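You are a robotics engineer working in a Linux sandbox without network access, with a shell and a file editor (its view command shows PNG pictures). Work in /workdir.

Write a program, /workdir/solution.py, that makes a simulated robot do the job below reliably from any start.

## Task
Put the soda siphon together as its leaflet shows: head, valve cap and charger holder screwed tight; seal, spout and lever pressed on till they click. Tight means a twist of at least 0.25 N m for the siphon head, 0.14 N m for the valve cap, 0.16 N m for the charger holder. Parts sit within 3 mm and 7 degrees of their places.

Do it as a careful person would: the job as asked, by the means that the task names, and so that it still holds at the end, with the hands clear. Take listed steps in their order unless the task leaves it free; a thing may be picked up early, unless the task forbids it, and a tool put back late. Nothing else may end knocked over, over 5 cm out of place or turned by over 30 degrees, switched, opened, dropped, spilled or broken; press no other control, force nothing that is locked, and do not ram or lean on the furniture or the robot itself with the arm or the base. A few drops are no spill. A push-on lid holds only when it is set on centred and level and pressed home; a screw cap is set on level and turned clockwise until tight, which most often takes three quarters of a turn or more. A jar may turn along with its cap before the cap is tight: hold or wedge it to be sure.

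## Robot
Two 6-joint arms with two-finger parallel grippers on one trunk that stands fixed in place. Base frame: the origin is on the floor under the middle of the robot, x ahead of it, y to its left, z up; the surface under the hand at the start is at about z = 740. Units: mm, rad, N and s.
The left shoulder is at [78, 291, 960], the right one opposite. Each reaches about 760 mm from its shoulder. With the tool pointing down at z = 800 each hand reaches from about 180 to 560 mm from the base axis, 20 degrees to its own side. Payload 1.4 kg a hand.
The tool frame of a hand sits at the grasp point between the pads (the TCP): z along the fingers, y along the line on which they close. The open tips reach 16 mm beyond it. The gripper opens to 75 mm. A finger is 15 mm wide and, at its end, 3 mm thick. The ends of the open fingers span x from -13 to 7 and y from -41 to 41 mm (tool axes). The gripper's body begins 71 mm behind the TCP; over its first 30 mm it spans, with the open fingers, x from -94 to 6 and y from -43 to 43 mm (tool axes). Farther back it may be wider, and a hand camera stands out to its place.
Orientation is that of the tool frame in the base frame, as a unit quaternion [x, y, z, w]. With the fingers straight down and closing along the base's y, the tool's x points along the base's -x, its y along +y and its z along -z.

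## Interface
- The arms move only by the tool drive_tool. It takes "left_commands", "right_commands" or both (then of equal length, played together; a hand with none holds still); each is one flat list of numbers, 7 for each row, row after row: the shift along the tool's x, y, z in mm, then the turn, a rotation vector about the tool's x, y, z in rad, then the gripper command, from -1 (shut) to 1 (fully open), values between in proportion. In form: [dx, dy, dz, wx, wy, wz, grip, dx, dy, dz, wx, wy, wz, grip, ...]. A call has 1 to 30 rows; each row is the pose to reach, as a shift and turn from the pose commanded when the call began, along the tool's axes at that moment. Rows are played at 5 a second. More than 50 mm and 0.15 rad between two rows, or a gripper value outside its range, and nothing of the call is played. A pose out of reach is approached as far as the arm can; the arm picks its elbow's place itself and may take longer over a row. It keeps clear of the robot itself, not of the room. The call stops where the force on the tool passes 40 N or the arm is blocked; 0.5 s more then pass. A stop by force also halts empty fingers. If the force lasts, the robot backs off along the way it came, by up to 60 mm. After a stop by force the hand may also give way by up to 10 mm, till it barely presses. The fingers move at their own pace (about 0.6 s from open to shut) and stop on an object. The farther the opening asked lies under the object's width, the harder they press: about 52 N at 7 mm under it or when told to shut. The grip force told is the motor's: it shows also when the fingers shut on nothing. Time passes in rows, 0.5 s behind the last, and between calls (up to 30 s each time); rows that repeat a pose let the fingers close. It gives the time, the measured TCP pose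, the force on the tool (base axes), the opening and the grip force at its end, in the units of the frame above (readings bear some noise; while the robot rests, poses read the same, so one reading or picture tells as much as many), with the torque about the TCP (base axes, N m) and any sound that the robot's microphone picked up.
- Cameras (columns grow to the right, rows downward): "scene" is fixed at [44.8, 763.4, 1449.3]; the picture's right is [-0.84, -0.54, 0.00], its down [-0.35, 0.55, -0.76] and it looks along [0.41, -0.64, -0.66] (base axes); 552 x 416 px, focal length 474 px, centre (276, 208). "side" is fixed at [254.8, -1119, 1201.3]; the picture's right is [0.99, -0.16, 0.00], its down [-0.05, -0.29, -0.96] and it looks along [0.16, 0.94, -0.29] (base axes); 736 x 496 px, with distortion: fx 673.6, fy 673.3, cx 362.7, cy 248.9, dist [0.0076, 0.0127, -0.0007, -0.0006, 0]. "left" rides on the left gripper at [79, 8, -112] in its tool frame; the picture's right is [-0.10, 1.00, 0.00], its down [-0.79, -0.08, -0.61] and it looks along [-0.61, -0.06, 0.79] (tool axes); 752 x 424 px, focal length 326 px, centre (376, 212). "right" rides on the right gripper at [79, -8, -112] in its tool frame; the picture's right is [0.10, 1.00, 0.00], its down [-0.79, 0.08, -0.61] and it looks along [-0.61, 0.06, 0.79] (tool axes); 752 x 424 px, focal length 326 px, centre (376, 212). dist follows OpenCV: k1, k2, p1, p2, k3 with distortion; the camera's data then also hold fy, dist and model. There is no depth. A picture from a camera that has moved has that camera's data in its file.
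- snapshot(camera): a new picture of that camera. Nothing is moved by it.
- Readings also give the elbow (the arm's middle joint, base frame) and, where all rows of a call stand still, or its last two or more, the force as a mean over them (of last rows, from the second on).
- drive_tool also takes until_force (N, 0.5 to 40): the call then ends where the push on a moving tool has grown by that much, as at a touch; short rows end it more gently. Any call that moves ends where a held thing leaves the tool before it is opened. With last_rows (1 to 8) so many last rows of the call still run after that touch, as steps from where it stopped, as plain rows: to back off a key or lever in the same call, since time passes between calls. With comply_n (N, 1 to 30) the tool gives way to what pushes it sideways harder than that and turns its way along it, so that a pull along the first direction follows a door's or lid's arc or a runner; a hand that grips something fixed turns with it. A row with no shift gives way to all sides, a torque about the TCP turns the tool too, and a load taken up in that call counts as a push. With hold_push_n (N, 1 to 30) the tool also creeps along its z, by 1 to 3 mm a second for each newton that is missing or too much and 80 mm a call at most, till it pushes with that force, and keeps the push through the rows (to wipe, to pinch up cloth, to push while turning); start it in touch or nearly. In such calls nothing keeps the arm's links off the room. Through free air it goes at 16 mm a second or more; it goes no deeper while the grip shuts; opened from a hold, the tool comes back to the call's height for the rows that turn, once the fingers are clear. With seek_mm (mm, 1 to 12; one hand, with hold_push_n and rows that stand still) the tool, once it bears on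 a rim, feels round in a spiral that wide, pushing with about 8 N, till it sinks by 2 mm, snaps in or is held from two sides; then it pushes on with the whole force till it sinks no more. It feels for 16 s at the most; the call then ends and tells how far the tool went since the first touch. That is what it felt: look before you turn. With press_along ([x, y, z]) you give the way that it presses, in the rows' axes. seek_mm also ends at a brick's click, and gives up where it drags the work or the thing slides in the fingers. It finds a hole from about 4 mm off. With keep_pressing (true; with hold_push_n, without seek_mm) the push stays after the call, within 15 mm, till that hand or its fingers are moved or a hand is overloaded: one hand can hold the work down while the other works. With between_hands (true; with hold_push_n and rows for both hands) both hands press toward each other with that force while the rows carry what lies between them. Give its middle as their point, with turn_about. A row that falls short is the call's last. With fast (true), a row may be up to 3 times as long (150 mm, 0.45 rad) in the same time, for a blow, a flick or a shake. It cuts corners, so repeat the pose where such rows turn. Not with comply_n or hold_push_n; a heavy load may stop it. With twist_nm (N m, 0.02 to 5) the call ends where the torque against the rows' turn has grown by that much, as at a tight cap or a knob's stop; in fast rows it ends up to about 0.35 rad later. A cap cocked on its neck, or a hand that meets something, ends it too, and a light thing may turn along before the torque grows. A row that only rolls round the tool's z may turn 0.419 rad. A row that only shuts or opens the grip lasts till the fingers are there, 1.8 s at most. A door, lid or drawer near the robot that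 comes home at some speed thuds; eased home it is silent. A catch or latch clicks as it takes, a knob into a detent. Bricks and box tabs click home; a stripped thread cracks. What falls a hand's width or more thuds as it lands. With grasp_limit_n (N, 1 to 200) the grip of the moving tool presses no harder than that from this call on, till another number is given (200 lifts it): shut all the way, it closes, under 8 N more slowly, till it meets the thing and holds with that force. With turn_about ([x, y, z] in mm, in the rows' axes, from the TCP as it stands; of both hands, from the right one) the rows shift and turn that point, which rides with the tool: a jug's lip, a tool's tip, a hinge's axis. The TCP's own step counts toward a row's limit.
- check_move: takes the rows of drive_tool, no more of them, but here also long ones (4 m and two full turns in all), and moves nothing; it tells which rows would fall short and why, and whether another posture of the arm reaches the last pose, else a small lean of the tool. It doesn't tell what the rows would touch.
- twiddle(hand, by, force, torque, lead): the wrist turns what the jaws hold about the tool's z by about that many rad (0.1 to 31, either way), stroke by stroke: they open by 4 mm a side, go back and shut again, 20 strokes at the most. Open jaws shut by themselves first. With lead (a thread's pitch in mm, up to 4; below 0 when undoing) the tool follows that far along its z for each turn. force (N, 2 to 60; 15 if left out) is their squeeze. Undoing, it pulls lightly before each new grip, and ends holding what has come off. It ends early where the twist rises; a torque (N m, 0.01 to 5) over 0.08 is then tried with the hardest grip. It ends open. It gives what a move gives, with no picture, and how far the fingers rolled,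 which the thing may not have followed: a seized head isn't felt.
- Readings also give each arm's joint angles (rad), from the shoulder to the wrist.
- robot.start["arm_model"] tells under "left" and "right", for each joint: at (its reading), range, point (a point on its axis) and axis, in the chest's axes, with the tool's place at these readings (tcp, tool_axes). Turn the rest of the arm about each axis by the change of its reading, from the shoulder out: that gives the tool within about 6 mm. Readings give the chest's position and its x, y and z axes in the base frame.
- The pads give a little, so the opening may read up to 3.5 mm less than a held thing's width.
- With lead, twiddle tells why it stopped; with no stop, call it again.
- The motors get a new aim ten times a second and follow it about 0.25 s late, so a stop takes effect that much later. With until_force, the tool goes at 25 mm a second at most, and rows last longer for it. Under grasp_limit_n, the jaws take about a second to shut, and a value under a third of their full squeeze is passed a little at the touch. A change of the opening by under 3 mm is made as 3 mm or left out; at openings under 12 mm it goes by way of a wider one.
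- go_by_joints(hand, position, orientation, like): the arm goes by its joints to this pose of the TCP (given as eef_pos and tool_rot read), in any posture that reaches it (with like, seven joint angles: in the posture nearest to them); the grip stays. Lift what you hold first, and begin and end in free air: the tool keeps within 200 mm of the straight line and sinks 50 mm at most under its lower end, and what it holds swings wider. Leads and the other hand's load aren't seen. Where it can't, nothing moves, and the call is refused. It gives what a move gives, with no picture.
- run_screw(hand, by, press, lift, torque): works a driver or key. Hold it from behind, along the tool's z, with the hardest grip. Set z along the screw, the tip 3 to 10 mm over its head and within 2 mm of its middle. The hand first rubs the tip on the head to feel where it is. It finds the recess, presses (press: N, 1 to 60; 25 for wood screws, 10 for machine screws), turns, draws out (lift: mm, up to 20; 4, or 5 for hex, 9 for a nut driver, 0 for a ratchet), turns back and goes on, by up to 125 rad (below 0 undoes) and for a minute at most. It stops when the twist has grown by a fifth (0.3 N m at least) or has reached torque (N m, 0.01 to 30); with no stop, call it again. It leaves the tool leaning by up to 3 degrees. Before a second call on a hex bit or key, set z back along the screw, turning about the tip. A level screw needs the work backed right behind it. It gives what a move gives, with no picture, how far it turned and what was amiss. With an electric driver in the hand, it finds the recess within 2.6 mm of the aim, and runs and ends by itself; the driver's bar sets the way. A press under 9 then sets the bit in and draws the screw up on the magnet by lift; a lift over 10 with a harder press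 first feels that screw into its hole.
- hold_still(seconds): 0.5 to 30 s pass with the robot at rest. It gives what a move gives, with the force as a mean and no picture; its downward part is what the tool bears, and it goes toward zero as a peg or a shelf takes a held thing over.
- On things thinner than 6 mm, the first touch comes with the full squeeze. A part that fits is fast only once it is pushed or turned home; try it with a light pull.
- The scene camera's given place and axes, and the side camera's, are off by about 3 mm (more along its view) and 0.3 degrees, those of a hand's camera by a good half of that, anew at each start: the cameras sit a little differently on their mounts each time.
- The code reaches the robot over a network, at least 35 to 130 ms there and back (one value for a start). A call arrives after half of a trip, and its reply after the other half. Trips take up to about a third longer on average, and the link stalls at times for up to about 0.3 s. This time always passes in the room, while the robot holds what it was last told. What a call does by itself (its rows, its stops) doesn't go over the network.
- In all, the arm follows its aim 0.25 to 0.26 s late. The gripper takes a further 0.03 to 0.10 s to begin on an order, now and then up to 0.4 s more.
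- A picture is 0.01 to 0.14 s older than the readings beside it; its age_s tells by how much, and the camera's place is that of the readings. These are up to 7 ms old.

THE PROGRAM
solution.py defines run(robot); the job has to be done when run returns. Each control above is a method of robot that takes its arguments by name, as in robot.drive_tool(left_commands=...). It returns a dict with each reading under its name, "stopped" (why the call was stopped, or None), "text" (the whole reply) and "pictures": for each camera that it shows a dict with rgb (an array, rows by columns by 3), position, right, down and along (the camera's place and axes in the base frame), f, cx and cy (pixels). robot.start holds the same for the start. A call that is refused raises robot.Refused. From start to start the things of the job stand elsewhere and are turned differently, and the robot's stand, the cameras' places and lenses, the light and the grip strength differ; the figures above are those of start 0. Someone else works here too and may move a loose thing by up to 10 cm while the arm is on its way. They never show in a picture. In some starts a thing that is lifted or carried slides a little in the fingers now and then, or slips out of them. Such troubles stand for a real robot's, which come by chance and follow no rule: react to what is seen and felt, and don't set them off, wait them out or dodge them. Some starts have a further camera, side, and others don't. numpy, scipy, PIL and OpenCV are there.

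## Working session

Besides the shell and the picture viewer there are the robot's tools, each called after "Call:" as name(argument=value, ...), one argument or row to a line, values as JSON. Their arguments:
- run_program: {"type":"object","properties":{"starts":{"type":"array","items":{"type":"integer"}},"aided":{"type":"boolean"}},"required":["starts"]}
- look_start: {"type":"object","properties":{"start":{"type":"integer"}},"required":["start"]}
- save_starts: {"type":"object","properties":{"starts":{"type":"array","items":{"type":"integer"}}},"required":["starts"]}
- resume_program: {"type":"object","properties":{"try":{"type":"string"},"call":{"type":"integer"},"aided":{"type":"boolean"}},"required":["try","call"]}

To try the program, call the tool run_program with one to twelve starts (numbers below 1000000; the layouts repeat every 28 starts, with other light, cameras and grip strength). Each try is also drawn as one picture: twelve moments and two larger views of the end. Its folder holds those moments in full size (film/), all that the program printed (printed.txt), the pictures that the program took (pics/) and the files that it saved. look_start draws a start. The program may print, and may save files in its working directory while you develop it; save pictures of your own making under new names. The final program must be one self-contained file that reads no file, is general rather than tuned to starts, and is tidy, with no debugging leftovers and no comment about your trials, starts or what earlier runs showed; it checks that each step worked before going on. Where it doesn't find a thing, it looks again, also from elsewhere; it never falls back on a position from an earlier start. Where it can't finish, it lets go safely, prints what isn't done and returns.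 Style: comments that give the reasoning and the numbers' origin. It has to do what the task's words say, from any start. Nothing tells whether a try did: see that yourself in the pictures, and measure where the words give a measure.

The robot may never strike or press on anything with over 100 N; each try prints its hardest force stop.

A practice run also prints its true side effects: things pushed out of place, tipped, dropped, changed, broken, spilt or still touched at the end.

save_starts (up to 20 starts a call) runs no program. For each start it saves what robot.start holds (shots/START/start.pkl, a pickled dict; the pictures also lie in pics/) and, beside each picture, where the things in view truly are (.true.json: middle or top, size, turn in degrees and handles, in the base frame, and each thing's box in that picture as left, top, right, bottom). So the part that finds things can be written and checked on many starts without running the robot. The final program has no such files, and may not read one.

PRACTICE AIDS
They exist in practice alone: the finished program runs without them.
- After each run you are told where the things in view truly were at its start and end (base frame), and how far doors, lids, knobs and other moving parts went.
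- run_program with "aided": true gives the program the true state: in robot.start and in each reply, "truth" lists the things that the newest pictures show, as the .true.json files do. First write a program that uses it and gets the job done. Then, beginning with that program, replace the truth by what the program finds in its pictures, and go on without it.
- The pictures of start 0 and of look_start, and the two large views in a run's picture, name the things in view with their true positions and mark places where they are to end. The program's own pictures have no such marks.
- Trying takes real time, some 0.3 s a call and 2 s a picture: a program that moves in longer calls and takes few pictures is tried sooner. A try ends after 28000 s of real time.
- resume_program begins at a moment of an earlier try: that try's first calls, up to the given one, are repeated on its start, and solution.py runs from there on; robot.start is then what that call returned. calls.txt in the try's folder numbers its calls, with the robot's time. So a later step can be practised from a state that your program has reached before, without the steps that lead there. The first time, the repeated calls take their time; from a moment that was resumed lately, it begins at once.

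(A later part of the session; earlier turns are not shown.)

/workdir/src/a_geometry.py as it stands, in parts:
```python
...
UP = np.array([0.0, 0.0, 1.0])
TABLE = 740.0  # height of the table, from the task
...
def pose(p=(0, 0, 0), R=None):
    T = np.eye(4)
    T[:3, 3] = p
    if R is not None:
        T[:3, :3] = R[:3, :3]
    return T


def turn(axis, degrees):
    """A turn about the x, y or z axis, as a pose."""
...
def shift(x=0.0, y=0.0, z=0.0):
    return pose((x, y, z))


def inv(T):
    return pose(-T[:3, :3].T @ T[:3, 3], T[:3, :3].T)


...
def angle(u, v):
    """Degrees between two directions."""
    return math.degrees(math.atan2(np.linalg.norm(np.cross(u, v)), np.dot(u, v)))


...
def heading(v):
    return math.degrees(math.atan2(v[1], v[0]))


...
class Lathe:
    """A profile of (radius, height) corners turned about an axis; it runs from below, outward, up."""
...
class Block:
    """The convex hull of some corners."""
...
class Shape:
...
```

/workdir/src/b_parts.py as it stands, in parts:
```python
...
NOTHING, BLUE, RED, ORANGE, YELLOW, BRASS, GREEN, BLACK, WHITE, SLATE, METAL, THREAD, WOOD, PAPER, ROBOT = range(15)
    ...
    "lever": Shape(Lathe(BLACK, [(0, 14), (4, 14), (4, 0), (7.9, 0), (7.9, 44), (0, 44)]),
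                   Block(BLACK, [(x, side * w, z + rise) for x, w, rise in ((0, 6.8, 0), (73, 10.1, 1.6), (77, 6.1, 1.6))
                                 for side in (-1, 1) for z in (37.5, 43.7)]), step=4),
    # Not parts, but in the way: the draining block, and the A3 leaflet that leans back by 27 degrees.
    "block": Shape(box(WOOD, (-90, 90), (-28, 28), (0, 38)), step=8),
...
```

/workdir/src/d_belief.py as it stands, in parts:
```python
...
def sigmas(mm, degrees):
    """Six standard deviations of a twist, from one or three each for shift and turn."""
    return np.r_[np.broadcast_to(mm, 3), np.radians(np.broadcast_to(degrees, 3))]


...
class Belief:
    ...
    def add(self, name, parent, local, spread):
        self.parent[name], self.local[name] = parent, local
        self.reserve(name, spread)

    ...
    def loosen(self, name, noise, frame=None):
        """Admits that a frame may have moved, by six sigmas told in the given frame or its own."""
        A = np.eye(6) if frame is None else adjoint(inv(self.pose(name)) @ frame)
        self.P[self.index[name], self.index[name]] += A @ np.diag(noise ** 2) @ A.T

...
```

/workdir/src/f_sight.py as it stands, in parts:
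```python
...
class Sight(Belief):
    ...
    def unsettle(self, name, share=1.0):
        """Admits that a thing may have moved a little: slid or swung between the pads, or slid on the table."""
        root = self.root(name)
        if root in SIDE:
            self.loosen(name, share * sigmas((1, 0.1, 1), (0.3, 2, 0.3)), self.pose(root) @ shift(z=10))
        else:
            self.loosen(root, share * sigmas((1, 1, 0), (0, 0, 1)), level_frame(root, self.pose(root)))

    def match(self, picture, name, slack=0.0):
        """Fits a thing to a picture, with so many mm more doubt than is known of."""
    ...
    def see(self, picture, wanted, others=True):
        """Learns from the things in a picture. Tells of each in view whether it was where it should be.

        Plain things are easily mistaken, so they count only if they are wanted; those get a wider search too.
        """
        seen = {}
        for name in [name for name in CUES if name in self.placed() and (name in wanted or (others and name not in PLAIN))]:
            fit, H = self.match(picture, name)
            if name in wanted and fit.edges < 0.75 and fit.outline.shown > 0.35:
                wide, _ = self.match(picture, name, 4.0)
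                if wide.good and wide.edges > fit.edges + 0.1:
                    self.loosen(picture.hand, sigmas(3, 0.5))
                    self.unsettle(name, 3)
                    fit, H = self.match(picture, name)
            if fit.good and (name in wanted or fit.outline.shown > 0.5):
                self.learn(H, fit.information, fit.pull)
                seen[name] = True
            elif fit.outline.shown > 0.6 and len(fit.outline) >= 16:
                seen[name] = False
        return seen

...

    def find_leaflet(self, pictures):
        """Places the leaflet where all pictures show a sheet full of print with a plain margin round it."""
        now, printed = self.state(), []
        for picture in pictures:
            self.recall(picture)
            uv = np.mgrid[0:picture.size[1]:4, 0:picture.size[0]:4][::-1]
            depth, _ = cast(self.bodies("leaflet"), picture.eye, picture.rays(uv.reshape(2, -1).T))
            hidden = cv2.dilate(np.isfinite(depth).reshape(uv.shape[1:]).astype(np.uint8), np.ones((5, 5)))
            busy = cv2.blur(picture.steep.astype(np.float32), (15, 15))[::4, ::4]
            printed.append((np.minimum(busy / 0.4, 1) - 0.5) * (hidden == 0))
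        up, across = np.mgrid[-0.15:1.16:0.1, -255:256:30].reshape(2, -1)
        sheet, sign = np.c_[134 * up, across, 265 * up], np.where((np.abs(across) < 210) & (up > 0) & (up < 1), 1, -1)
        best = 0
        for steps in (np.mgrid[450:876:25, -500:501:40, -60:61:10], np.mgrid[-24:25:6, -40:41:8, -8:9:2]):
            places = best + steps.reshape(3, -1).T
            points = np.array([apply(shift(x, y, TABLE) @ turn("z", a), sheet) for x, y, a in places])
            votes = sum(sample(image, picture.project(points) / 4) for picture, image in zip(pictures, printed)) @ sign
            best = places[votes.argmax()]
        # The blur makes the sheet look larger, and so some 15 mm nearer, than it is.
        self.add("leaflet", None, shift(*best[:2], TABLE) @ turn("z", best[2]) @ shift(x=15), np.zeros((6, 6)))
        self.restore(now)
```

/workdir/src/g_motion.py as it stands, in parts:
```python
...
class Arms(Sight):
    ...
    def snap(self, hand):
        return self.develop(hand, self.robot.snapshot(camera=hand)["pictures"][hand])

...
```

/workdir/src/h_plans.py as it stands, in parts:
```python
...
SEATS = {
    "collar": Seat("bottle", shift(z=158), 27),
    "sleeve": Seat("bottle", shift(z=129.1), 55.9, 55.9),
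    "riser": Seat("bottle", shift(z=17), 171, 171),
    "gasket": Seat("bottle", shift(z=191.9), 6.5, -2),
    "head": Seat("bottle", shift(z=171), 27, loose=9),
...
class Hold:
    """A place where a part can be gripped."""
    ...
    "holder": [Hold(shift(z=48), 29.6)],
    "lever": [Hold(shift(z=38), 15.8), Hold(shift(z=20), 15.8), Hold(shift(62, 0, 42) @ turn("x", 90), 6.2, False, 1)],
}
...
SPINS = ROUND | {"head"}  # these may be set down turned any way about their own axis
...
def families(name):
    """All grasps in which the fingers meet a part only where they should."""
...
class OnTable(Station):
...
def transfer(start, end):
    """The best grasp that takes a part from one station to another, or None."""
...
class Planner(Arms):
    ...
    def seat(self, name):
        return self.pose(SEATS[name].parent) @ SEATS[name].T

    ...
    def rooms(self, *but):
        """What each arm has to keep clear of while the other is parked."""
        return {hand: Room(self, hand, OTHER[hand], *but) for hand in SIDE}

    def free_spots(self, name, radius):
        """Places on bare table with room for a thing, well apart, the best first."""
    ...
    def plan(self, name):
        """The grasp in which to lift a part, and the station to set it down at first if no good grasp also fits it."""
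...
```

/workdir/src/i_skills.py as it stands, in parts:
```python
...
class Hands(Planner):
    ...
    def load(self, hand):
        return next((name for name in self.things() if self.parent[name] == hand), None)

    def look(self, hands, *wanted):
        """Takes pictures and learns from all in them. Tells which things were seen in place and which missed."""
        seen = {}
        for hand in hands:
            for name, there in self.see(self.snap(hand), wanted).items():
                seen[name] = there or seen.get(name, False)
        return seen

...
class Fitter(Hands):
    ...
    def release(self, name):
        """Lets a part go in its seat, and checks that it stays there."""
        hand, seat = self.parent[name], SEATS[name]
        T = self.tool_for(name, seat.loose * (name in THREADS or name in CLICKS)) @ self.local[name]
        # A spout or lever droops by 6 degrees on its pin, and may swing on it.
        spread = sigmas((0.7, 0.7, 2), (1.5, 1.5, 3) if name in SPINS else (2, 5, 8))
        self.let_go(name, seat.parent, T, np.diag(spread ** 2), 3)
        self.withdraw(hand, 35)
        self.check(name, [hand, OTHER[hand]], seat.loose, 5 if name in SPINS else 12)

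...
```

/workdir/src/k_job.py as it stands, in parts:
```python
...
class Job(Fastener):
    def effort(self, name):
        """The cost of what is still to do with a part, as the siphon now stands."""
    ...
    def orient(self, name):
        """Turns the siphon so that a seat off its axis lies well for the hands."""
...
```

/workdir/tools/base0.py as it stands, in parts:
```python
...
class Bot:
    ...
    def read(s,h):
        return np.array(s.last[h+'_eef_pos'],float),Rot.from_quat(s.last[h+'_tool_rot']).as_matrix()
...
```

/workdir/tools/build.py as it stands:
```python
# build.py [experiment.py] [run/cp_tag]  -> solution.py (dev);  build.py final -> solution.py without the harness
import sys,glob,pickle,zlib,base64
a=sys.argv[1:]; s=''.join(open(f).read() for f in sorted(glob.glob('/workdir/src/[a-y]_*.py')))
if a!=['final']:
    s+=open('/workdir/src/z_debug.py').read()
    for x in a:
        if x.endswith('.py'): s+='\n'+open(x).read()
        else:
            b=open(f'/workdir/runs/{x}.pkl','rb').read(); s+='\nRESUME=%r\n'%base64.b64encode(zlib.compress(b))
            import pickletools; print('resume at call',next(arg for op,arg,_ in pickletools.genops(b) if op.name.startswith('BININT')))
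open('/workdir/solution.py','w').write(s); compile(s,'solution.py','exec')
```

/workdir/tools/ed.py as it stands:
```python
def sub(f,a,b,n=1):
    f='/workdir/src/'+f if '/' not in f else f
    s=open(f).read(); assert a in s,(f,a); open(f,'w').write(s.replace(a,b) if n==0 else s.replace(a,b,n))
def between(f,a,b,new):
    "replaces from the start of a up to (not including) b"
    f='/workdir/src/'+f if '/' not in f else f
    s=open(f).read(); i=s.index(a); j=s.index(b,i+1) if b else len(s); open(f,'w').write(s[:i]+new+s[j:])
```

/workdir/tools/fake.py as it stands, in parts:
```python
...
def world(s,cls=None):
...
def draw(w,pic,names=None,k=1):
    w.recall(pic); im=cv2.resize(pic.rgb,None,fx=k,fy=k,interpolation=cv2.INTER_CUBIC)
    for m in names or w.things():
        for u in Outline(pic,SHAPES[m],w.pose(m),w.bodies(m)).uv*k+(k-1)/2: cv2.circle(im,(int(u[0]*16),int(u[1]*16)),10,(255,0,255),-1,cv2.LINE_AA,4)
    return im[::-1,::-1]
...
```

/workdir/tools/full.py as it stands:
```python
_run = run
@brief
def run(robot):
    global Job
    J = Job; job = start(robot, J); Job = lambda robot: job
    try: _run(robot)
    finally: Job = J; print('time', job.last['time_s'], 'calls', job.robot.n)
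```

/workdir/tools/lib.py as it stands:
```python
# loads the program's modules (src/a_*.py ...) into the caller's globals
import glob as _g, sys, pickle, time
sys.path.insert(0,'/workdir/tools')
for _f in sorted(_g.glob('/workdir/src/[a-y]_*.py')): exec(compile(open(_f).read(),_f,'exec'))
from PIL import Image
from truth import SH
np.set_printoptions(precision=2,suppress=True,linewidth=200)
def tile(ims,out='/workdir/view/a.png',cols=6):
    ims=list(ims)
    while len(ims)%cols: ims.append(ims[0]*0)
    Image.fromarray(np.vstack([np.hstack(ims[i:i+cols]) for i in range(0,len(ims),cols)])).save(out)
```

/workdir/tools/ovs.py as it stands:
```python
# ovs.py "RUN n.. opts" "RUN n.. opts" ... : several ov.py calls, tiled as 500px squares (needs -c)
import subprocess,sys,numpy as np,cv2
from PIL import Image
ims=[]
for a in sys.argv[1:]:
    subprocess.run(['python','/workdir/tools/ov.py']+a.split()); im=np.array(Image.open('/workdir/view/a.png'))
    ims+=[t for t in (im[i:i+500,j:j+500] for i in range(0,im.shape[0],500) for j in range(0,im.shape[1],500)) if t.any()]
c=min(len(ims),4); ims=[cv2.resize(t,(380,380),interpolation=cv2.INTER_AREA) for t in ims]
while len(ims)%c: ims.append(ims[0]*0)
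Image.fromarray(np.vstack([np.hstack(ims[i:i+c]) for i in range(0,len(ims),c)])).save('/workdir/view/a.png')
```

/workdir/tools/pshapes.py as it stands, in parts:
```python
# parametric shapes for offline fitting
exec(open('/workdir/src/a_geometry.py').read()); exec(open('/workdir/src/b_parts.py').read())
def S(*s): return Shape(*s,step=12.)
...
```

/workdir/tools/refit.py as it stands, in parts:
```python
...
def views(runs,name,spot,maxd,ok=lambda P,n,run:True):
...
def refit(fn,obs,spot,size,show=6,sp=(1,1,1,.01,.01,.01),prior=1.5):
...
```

View /workdir/runs/038_start2805/film.png

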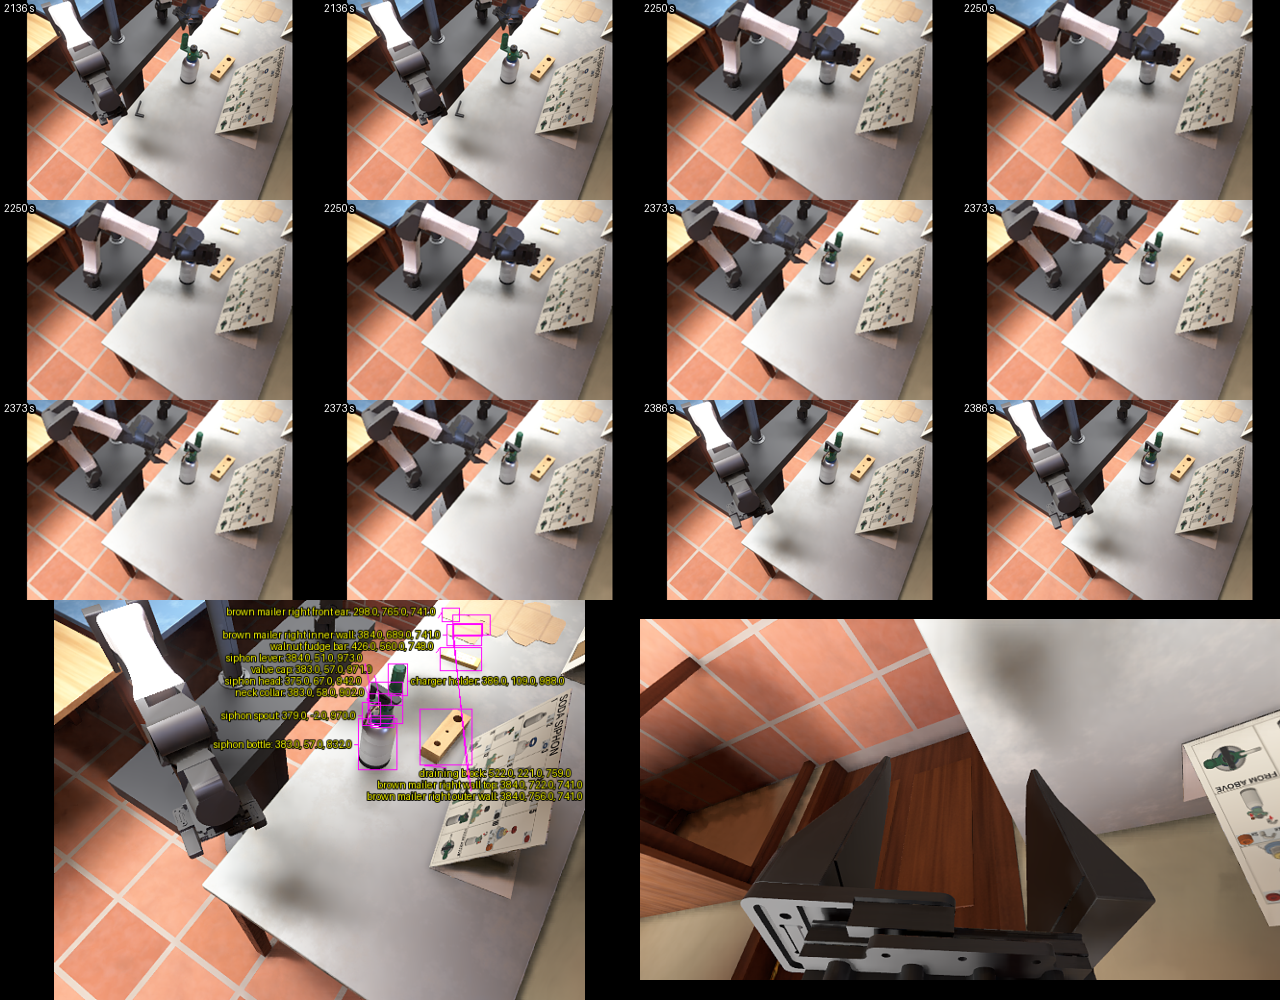

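```bash
cd /workdir; rm -f view/a.png; python tools/ovs.py "038 1309 1310 1313 1314 1324 1325 1335 1336 1338 1339 1347 1348 -c lever:130"
```

```text
(no output)
```

View /workdir/view/a.png

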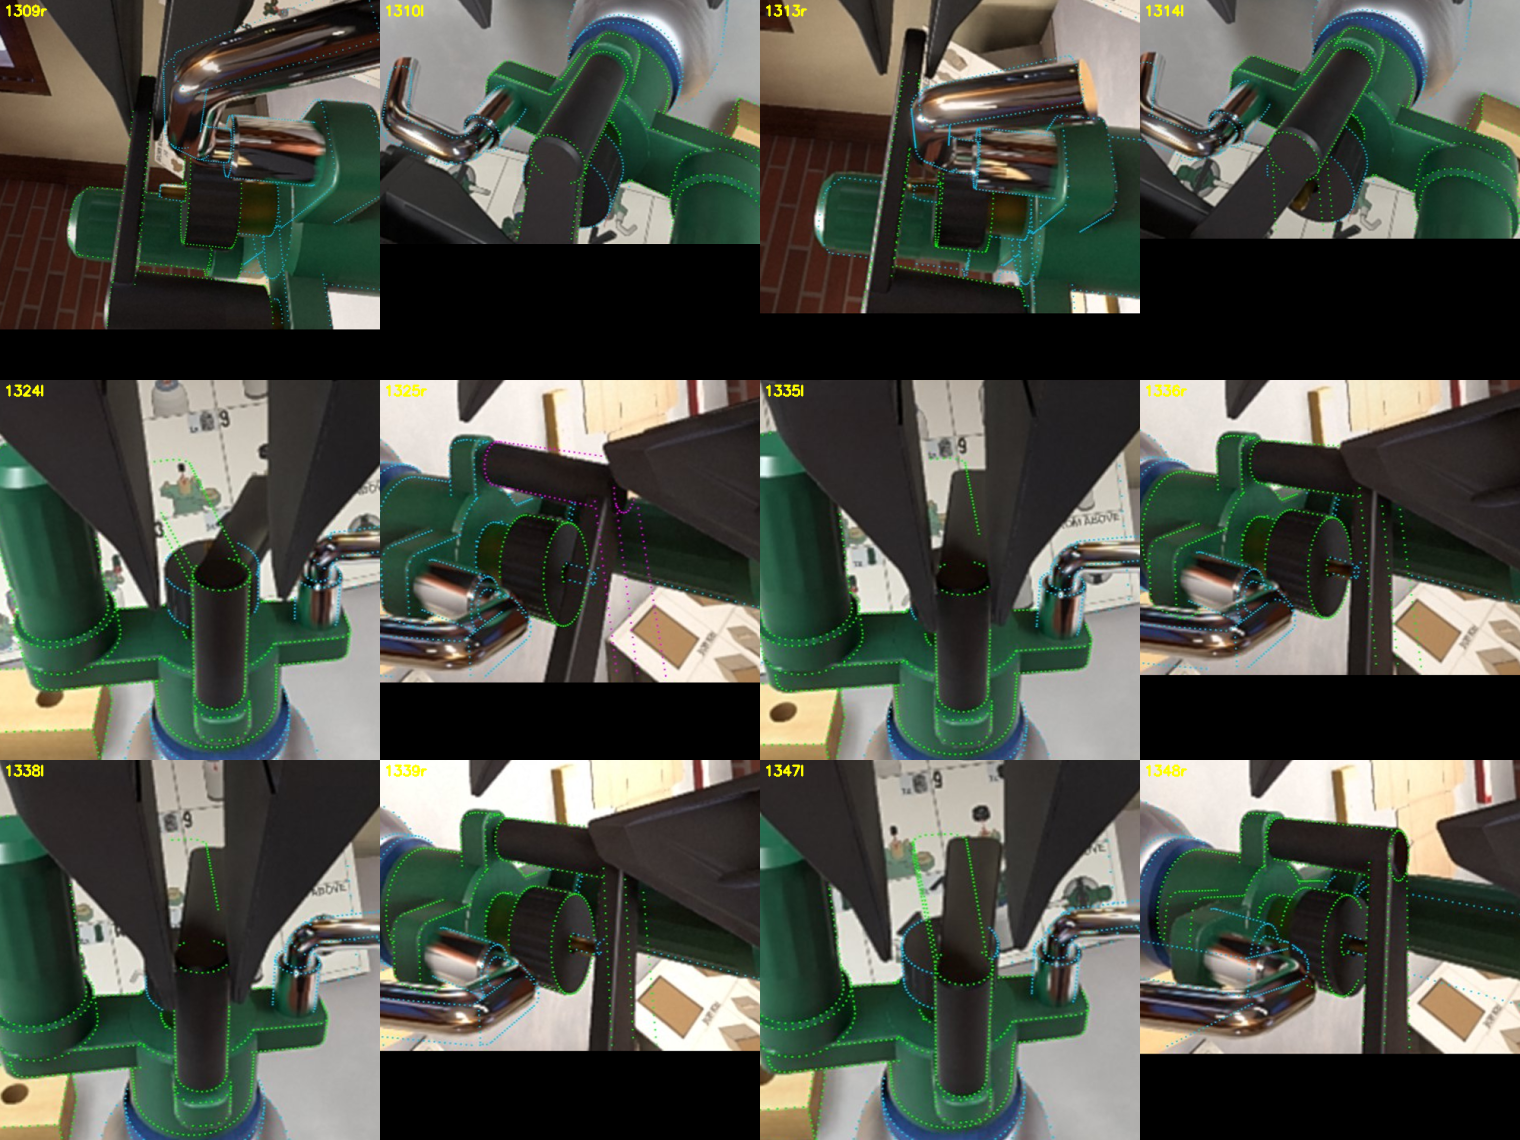

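```bash
cd /workdir; export OPENBLAS_NUM_THREADS=1; rm -f view/a.png; cat > /tmp/p.py <<'E'
exec(open('/workdir/tools/ed.py').read())
sub('f_sight.py','''    def find_leaflet(self, pictures):''','''    def find_swing(self, name, pictures):
        """Finds which way a part points that is loose on its pin. A mere fit would be content with its socket."""
        start, swings, scores = self.local[name], np.arange(-48, 49, 6), []
        self.loosen(name, sigmas(0.1, (1.5, 1.5, 3)))
        for degrees in swings:
            self.local[name] = start @ turn("z", degrees)
            fits = [self.match(picture, name)[0] for picture in pictures]
            scores.append(sum((fit.edges - 0.55) * len(fit.outline) for fit in fits) - abs(degrees) / 8)
        print(np.round(scores).astype(int)) #DBG
        self.local[name] = start @ turn("z", swings[np.argmax(scores)])

    def find_leaflet(self, pictures):''')
sub('i_skills.py','''        seen = {}
        for hand in hands:
            for name, there in self.see(self.snap(hand), wanted).items():
''','''        pictures, seen = [self.snap(hand) for hand in hands], {}
        for name in wanted:
            if name not in SPINS and self.parent[name] == "head":
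                self.find_swing(name, pictures)
        for picture in pictures:
            for name, there in self.see(picture, wanted).items():
''')
sub('i_skills.py','(1.5, 1.5, 3) if name in SPINS else (2, 5, 8))','(1.5, 1.5, 3) if name in SPINS else (2, 5, 0))')
E
python /tmp/p.py; cat > /tmp/t.py <<'E'
exec(open('/workdir/tools/fake.py').read())
w=load('038/1314_press_lever'); ims=[]
w.add('lever','head',SEATS['lever'].T@shift(z=3),np.diag(sigmas((.7,.7,2),(2,5,0))**2))
def rel(m): D=inv(w.seat(m))@w.pose(m); return D[:3,3],np.degrees(D[:2,2]),round(heading(D[:3,0]),1)
print('spout',rel('spout'))
for ns in [(1313,1314),(1324,1325),(1327,),(1331,1332),(1335,1336),(1338,1339),(1347,1348)]:
    P=[picture(w,'038',n) for n in ns]; it=iter(P); w.snap=lambda h: next(it); t=time.time()
    w.unsettle('lever',1)
    if ns[0]>1330: w.loosen('lever',sigmas(.5,3))
    print(ns,w.look([p.hand for p in P],'lever','head').get('lever'),rel('lever'),round(time.time()-t,1)); ims+=[draw(w,p,['lever','spout'])[60:,120:630] for p in P]
print('spout',rel('spout'))
tile(ims[:9]+ims[10:],cols=3)
E
python /tmp/t.py
```

```text
spout (array([-0.2 ,  0.1 , -0.75]), array([-0.96,  1.17]), 0.1)
[25  9 15 67 77 64 83 47 37 48 31 44 44 57 56 51 51]
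(1313, 1314) True (array([-0.25,  0.18,  2.52]), array([ 3.2 , -2.65]), -7.7) 3.6
[ 17  38  50  57  72  72  89  54  12  21   1 -17  17  15   8   4  15]
(1324, 1325) True (array([-0.19,  0.2 ,  2.53]), array([ 4.16, -2.53]), -23.4) 2.3
[ 9 11 21 -3 14 13 31 44 46 47 25 10 11 -8  0  9 17]
(1327,) True (array([-0.17,  0.17,  2.54]), array([ 3.99, -2.67]), -24.4) 1.6
[-10  12 -10   2   8   8   1   7  33  33  48  70  71  68  49  43  19]
(1331, 1332) True (array([0.76, 0.55, 2.25]), array([ 3.28, -4.5 ]), 1.4) 3.5
[13 18 25 14 24 70 65 45 44 41 36 13  8  6  2  7  5]
(1335, 1336) True (array([-0.34,  0.7 ,  1.81]), array([1.1 , 1.11]), -14.6) 3.5
[ -3  -4  11  13  36  48  79  77  81  61  51  17  13 -12 -17  22  11]
(1338, 1339) True (array([-0.53,  0.68,  1.89]), array([ 2.38, -0.36]), -11.9) 3.1
[-11  -3   1   7  16  27  81  73  89  82  34 -30   6   6  -9 -12 -15]
(1347, 1348) True (array([-0.99,  0.61,  1.51]), array([-0.39, -0.8 ]), -11.6) 3.1
spout (array([-0.19,  0.1 , -0.75]), array([-0.96,  1.17]), 0.1)
```

View /workdir/view/a.png

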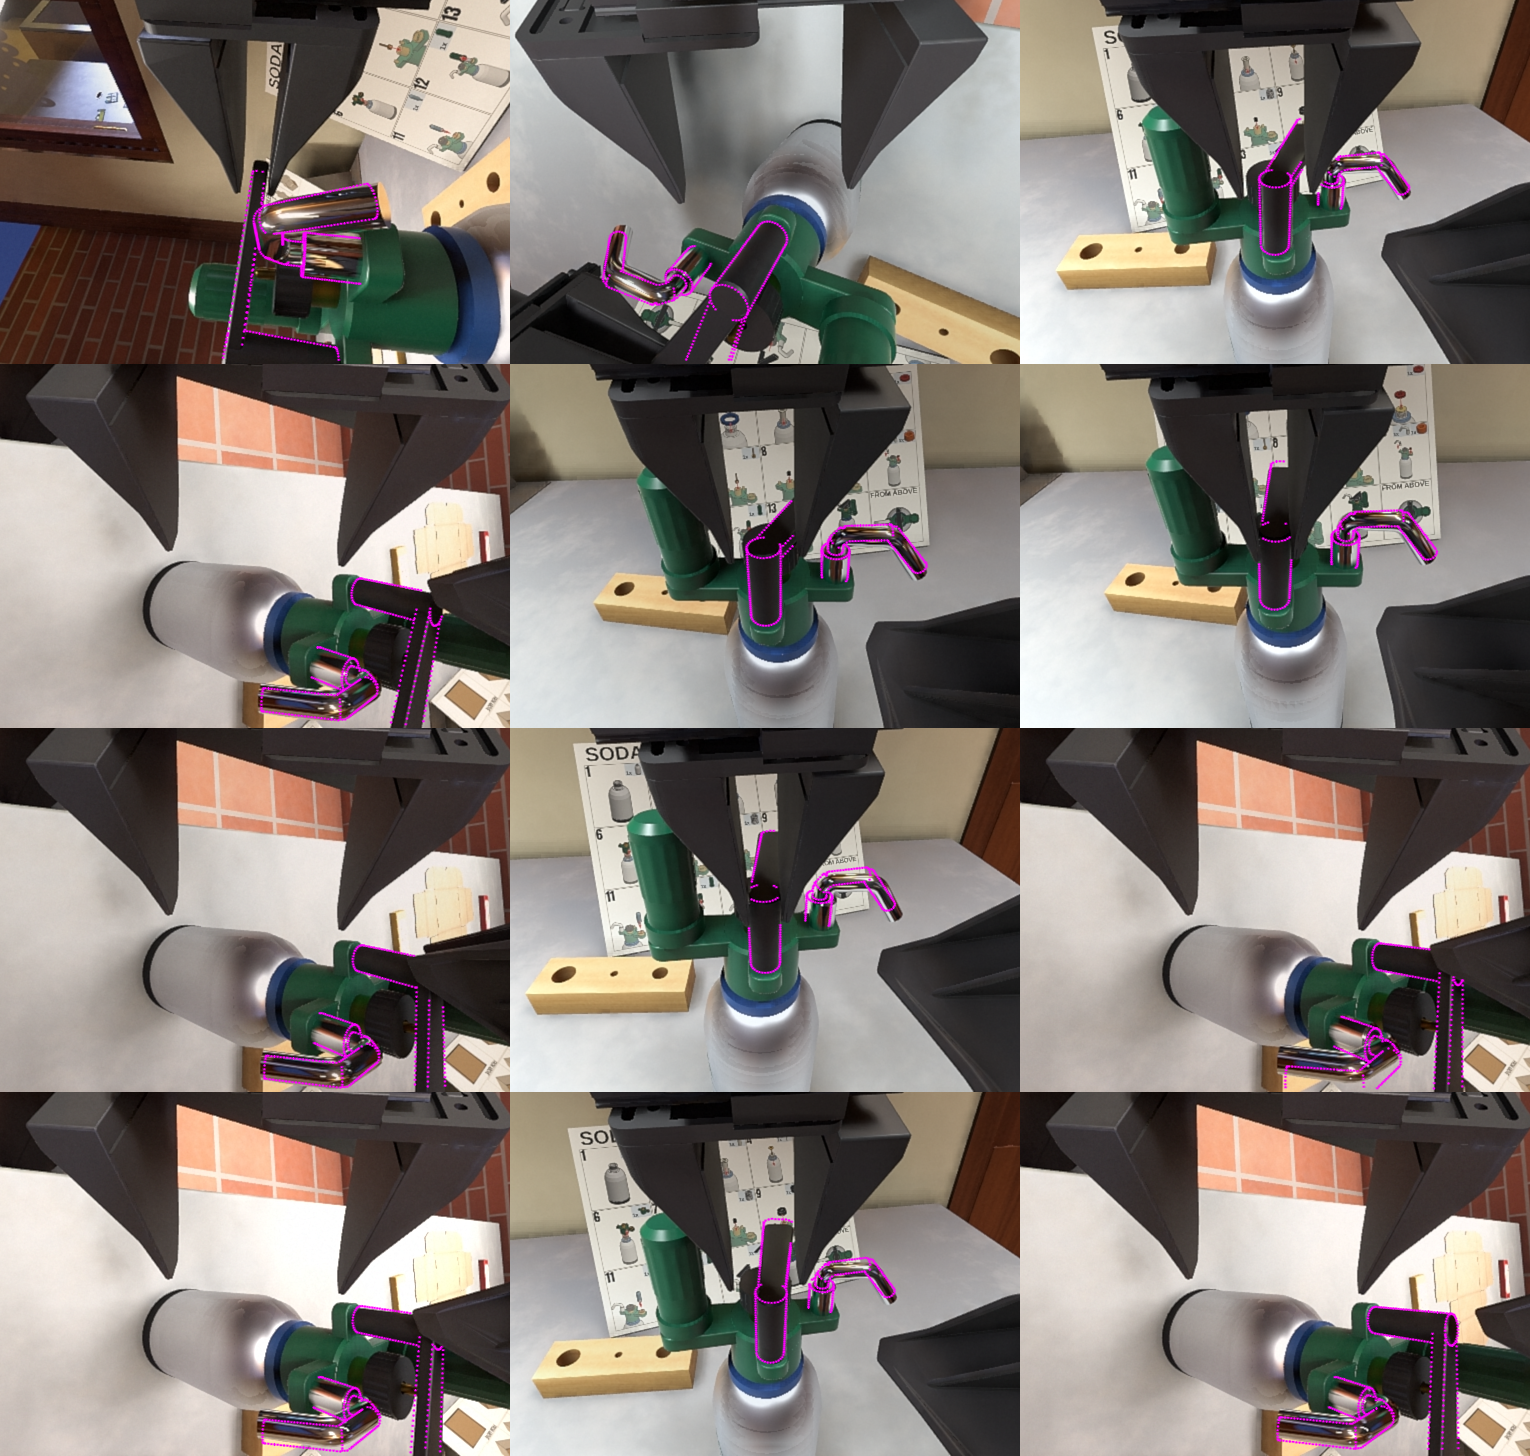

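```bash
cd /workdir; export OPENBLAS_NUM_THREADS=1; sed -i '/#DBG/d' src/f_sight.py; rm -f view/a.png; cat > /tmp/t.py <<'E'
exec(open('/workdir/tools/refit.py').read())
def lever(r=7.9,H=44,z0=37.5,z1=43.7,w0=6.8,w1=10.1,L=77,rise=1.6,c=4):
    return Shape(Lathe(BLACK,[(0,14),(4,14),(4,0),(r,0),(r,H),(0,H)]),Block(BLACK,[(x,s*w,z+k) for x,w,k in((0,w0,0),(L-c,w1,rise),(L,w1-c,rise)) for s in(-1,1) for z in(z0,z1)]),step=12.)
obs=views(['036','038'],'lever',(30,0,30),260,lambda P,n,run: n<1311 and n>1270 or n>1346)
obs=[(p,T@turn('z',-11) if int(t.split(':')[1])>1346 else T,o,t) for p,T,o,t in obs]; print([o[3][-4:] for o in obs])
ims=refit(lever,obs,(30,0,30),110,show=12,sp=(1.5,1.5,1.5,.03,.03,.03)); tile(ims,cols=4)
E
python /tmp/t.py
```

```text
['1277', '1279', '1284', '1278', '1280', '1284', '1295', '1299', '1309', '1310', '1347', '1348']
12 views r=7.87 H=43.98 z0=37.21 z1=43.87 w0=7.01 w1=10.30 L=76.93? rise=0.38 c=4.08? rms 0.22
```

View /workdir/view/a.png

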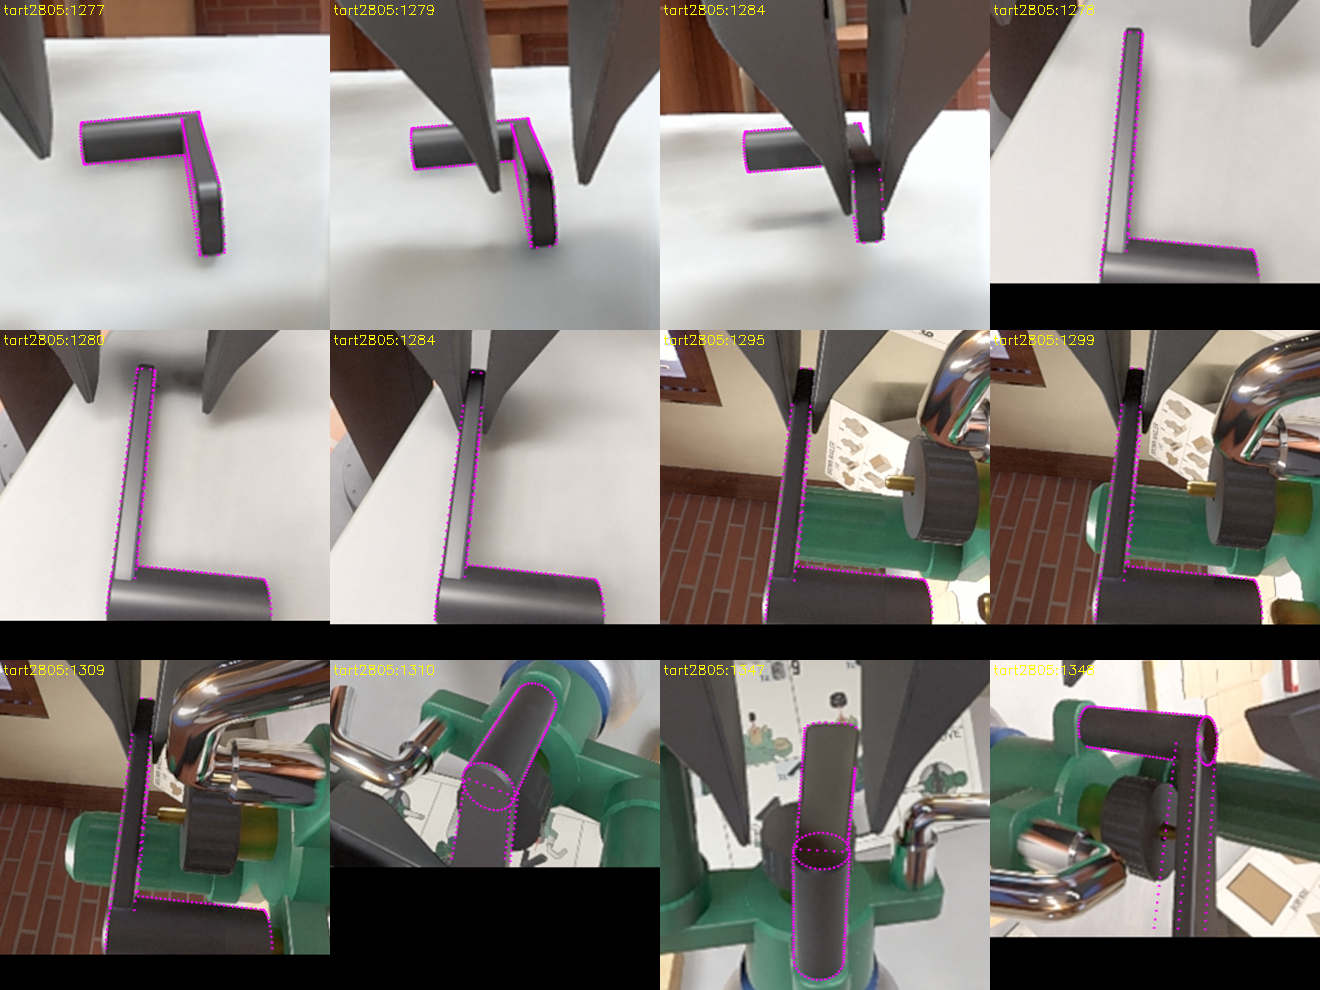

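```bash
cd /workdir; export OPENBLAS_NUM_THREADS=1; cat > /tmp/p.py <<'E'
exec(open('/workdir/tools/ed.py').read())
between('b_parts.py','''                   Block(BLACK, [(x, side * w, z + rise)''','    # Not parts','''                   Block(BLACK, [(x, side * w, z) for x, w in ((0, 7), (73, 10.3), (77, 6.2))
                                 for side in (-1, 1) for z in (37.4, 43.8)]), step=4),
''')
sub('h_plans.py','Hold(shift(62, 0, 42) @ turn("x", 90), 6.2, False, 1)','Hold(shift(62, 0, 40.6) @ turn("x", 90), 6.4, False, 1)')
E
python /tmp/p.py; python tools/build.py tools/full.py
cat > tools/t_plan.py <<'E'
exec(open('/workdir/tools/fake.py').read())
ORDER=list(SEATS)
for s in map(int,sys.argv[1:]):
    w=world(s); t0=time.time(); out=[]
    r=w.rooms(); k=families('bottle'); here=OnTable(w,r,'bottle',w.pose('bottle'),k)
    for spot in itertools.islice(w.free_spots('bottle',45),4):
        g=transfer(here,OnTable(w,r,'bottle',shift(*spot,TABLE),k))
        if g: w.local['bottle']=shift(*spot,TABLE); break
    out.append(f'{spot} {g and round(g.cost,1)}')
    for m in ORDER:
        if m not in w.parent: out.append(m+' ?'); w.add(m,SEATS[m].parent,SEATS[m].T,np.zeros((6,6))); continue
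        txt=m[:3]; t1=time.time()
        def ts(d): w.local['bottle']=w.local['bottle']@turn('z',-d); out.append(f'turn{d}')
        w.turn_siphon=ts; w.orient(m)
        for i in range(3):
            g,stop=w.plan(m); txt+=f' {g.hand[0]}{g.cost:.1f}/{angle(g.T[:3,2],-UP):.0f}' if g else ' NONE'
            if stop is None: break
            w.local[m]=stop.T; txt+='>'
        w.add(m,SEATS[m].parent,SEATS[m].T@(turn('z',-90) if m=='head' else pose()),np.zeros((6,6))); w.seated.add(m)
        if m in THREADS or m in CLICKS: txt+=f' e{w.effort(m):.1f}'
        out.append(txt+(f' ({time.time()-t1:.0f}s)' if time.time()-t1>15 else '')); w.done.append(m)
    print(s,' | '.join(out),round(time.time()-t0),flush=True)
E
nohup python tools/t_plan.py $(seq 0 27) > /tmp/plan.txt 2>&1 &
```

```text
(no output)
```

Call:
run_program(
  starts=[2802,2803,2806],
  aided=true,
)

```text
start 2802: the program ran to its end; ended at 1373 s after 711 calls; force stops 0; side effects: none; picture: runs/039_start2802/film.png
truly, at the start (base frame, mm): siphon bottle middle [377.0, 214.0, 832.0], turned 6.0 degrees; neck collar middle [549.0, 60.0, 744.0], turned 171.0 degrees; level sleeve middle [498.0, 459.0, 769.0], turned 82.0 degrees; riser tube middle [658.0, 155.0, 750.0], turned 10.0 degrees; neck gasket middle [564.0, 167.0, 743.0], turned 59.0 degrees; valve piston middle [442.0, 118.0, 758.0], turned 33.0 degrees; valve spring middle [468.0, 207.0, 746.0], turned 140.0 degrees; gas charger middle [533.0, 218.0, 772.0], turned -16.0 degrees; siphon head middle [673.0, -82.0, 771.0], turned 172.0 degrees; valve cap middle [323.0, -225.0, 747.0], turned -36.0 degrees; inlet seal middle [611.0, -172.0, 745.0], turned -133.0 degrees; charger holder middle [550.0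, -123.0, 756.0], turned 167.0 degrees; siphon spout middle [460.0, 48.0, 747.0], turned -93.0 degrees; siphon lever middle [333.0, -91.0, 749.0], turned 85.0 degrees
truly, at the end (base frame, mm): siphon bottle middle [341.0, 55.0, 832.0], turned -35.0 degrees; neck collar middle [341.0, 55.0, 902.0], turned 168.0 degrees; level sleeve middle [341.0, 55.0, 898.0], turned -43.0 degrees; riser tube middle [341.0, 55.0, 846.0], turned 39.0 degrees; neck gasket middle [342.0, 55.0, 934.0], turned -29.0 degrees; valve piston middle [442.0, 118.0, 758.0], turned 33.0 degrees; valve spring middle [468.0, 207.0, 746.0], turned 140.0 degrees; gas charger middle [533.0, 218.0, 772.0], turned -16.0 degrees; siphon head middle [336.0, 67.0, 942.0], turned 71.0 degrees; valve cap middle [323.0, -225.0, 747.0], turned -36.0 degrees; inlet seal middle [611.0, -172.0, 745.0], turned -133.0 degrees; charger holder middle [550.0, -123.0, 756.0], turned 167.0 degrees; siphon spout middle [460.0, 48.0, 747.0], turned -93.0 degrees; siphon lever middle [333.0, -91.0, 749.0], turned 85.0 degrees; draining block middle [576.0, 390.0, 759.0], turned -90.0 degrees
Setback: the head doesn't sit as it should.
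Setback: the head doesn't sit as it should.
Setback: the head is nowhere to be seen.
Setback: the head is nowhere to be seen.
Setback: the head is nowhere to be seen.
Setback: the head is nowhere to be seen.
Setback: the head is nowhere to be seen.
Not done: head, piston, spring, cap, spout, seal, charger, holder, lever
time 1372.8 calls 711

start 2803: the program ran to its end; ended at 310 s after 133 calls; force stops 0; side effects: none; picture: runs/039_start2803/film.png
truly, at the start (base frame, mm): siphon bottle middle [605.0, 203.0, 832.0], turned 122.0 degrees; neck collar middle [450.0, 470.0, 744.0], turned 38.0 degrees; level sleeve middle [373.0, 455.0, 769.0], turned 174.0 degrees; riser tube middle [426.0, 222.0, 750.0], turned -44.0 degrees; neck gasket middle [667.0, 449.0, 743.0], turned 153.0 degrees; valve piston middle [700.0, 101.0, 758.0], turned -125.0 degrees; valve spring middle [317.0, 50.0, 746.0], turned 180.0 degrees; gas charger middle [317.0, 111.0, 772.0], turned 67.0 degrees; siphon head middle [472.0, 85.0, 771.0], turned 66.0 degrees; valve cap middle [506.0, -65.0, 747.0], turned 46.0 degrees; inlet seal middle [306.0, 194.0, 745.0], turned 24.0 degrees; charger holder middle [663.0, -96.0, 756.0], turned 49.0 degrees; siphon spout middle [375.0, 5.0, 747.0], turned -75.0 degrees; siphon lever middle [418.0, -119.0, 749.0], turned 104.0 degrees; draining block middle [576.0, 390.0, 759.0], turned -90.0 degrees
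truly, at the end (base frame, mm): siphon bottle middle [355.0, -206.0, 832.0], turned 45.0 degrees; neck collar middle [355.0, -205.0, 902.0], turned -23.0 degrees; level sleeve middle [373.0, 455.0, 769.0], turned 174.0 degrees; riser tube middle [426.0, 222.0, 750.0], turned -44.0 degrees; neck gasket middle [667.0, 449.0, 743.0], turned 153.0 degrees; valve piston middle [700.0, 101.0, 758.0], turned -125.0 degrees; valve spring middle [317.0, 50.0, 746.0], turned 180.0 degrees; gas charger middle [317.0, 111.0, 772.0], turned 67.0 degrees; siphon head middle [472.0, 85.0, 771.0], turned 66.0 degrees; valve cap middle [506.0, -65.0, 747.0], turned 46.0 degrees; inlet seal middle [306.0, 194.0, 745.0], turned 24.0 degrees; charger holder middle [663.0, -96.0, 756.0], turned 49.0 degrees; siphon spout middle [375.0, 5.0, 747.0], turned -75.0 degrees; siphon lever middle [418.0, -119.0, 749.0], turned 104.0 degrees; draining block middle [576.0, 390.0, 759.0], turned -90.0 degrees
Setback: the collar isn't where it was.
Setback: there is no way to take the sleeve.
Setback: there is no way to take the sleeve.
Setback: there is no way to take the sleeve.
Setback: there is no way to take the sleeve.
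Setback: there is no way to take the sleeve.
Setback: there is no way to take the sleeve.
Setback: there is no way to take the sleeve.
Not done: sleeve, riser, gasket, head, piston, spring, cap, spout, seal, charger, holder, lever
time 309.9 calls 133

start 2806: the program ran to its end; ended at 623 s after 245 calls; force stops 0; side effects: none; picture: runs/039_start2806/film.png
truly, at the start (base frame, mm): siphon bottle middle [680.0, 222.0, 832.0], turned 76.0 degrees; neck collar middle [365.0, 308.0, 744.0], turned 157.0 degrees; level sleeve middle [476.0, 94.0, 769.0], turned -118.0 degrees; riser tube middle [480.0, 321.0, 750.0], turned 162.0 degrees; neck gasket middle [603.0, 373.0, 743.0], turned 35.0 degrees; valve piston middle [416.0, 115.0, 758.0], turned 71.0 degrees; valve spring middle [404.0, -38.0, 746.0], turned -11.0 degrees; gas charger middle [520.0, -50.0, 772.0], turned -9.0 degrees; siphon head middle [617.0, -202.0, 771.0], turned 107.0 degrees; valve cap middle [339.0, 20.0, 747.0], turned -1.0 degrees; inlet seal middle [647.0, 72.0, 745.0], turned 137.0 degrees; charger holder middle [525.0, -323.0, 756.0], turned 167.0 degrees; siphon spout middle [472.0, -126.0, 747.0], turned -100.0 degrees; siphon lever middle [402.0, -257.0, 749.0], turned 68.0 degrees; draining block middle [576.0, 240.0, 759.0], turned -90.0 degrees
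truly, at the end (base frame, mm): siphon bottle middle [390.0, 164.0, 785.0], turned 160.0 degrees; neck collar middle [365.0, 308.0, 744.0], turned 157.0 degrees; level sleeve middle [476.0, 94.0, 769.0], turned -118.0 degrees; riser tube middle [480.0, 321.0, 750.0], turned 162.0 degrees; neck gasket middle [603.0, 373.0, 743.0], turned 35.0 degrees; valve piston middle [436.0, 95.0, 745.0], turned 42.0 degrees; valve spring middle [404.0, -38.0, 746.0], turned -11.0 degrees; gas charger middle [520.0, -50.0, 772.0], turned -9.0 degrees; siphon head middle [617.0, -202.0, 771.0], turned 107.0 degrees; valve cap middle [339.0, 18.0, 747.0], turned 1.0 degrees; inlet seal middle [647.0, 72.0, 745.0], turned 137.0 degrees; charger holder middle [525.0, -323.0, 756.0], turned 167.0 degrees; siphon spout middle [472.0, -126.0, 747.0], turned -100.0 degrees; siphon lever middle [402.0, -257.0, 749.0], turned 68.0 degrees; walnut fudge bar middle [476.0, 610.0, 748.0], turned 4.0 degrees; draining block middle [576.0, 240.0, 759.0], turned -90.0 degrees
Setback: the bottle is nowhere to be seen.
Setback: the bottle is nowhere to be seen.
Setback: the bottle is nowhere to be seen.
Setback: the bottle is nowhere to be seen.
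Setback: the bottle is nowhere to be seen.
Setback: the bottle is nowhere to be seen.
Setback: the bottle is nowhere to be seen.
Not done: collar, sleeve, riser, gasket, head, piston, spring, cap, spout, seal, charger, holder, lever
time 623.2 calls 245
```

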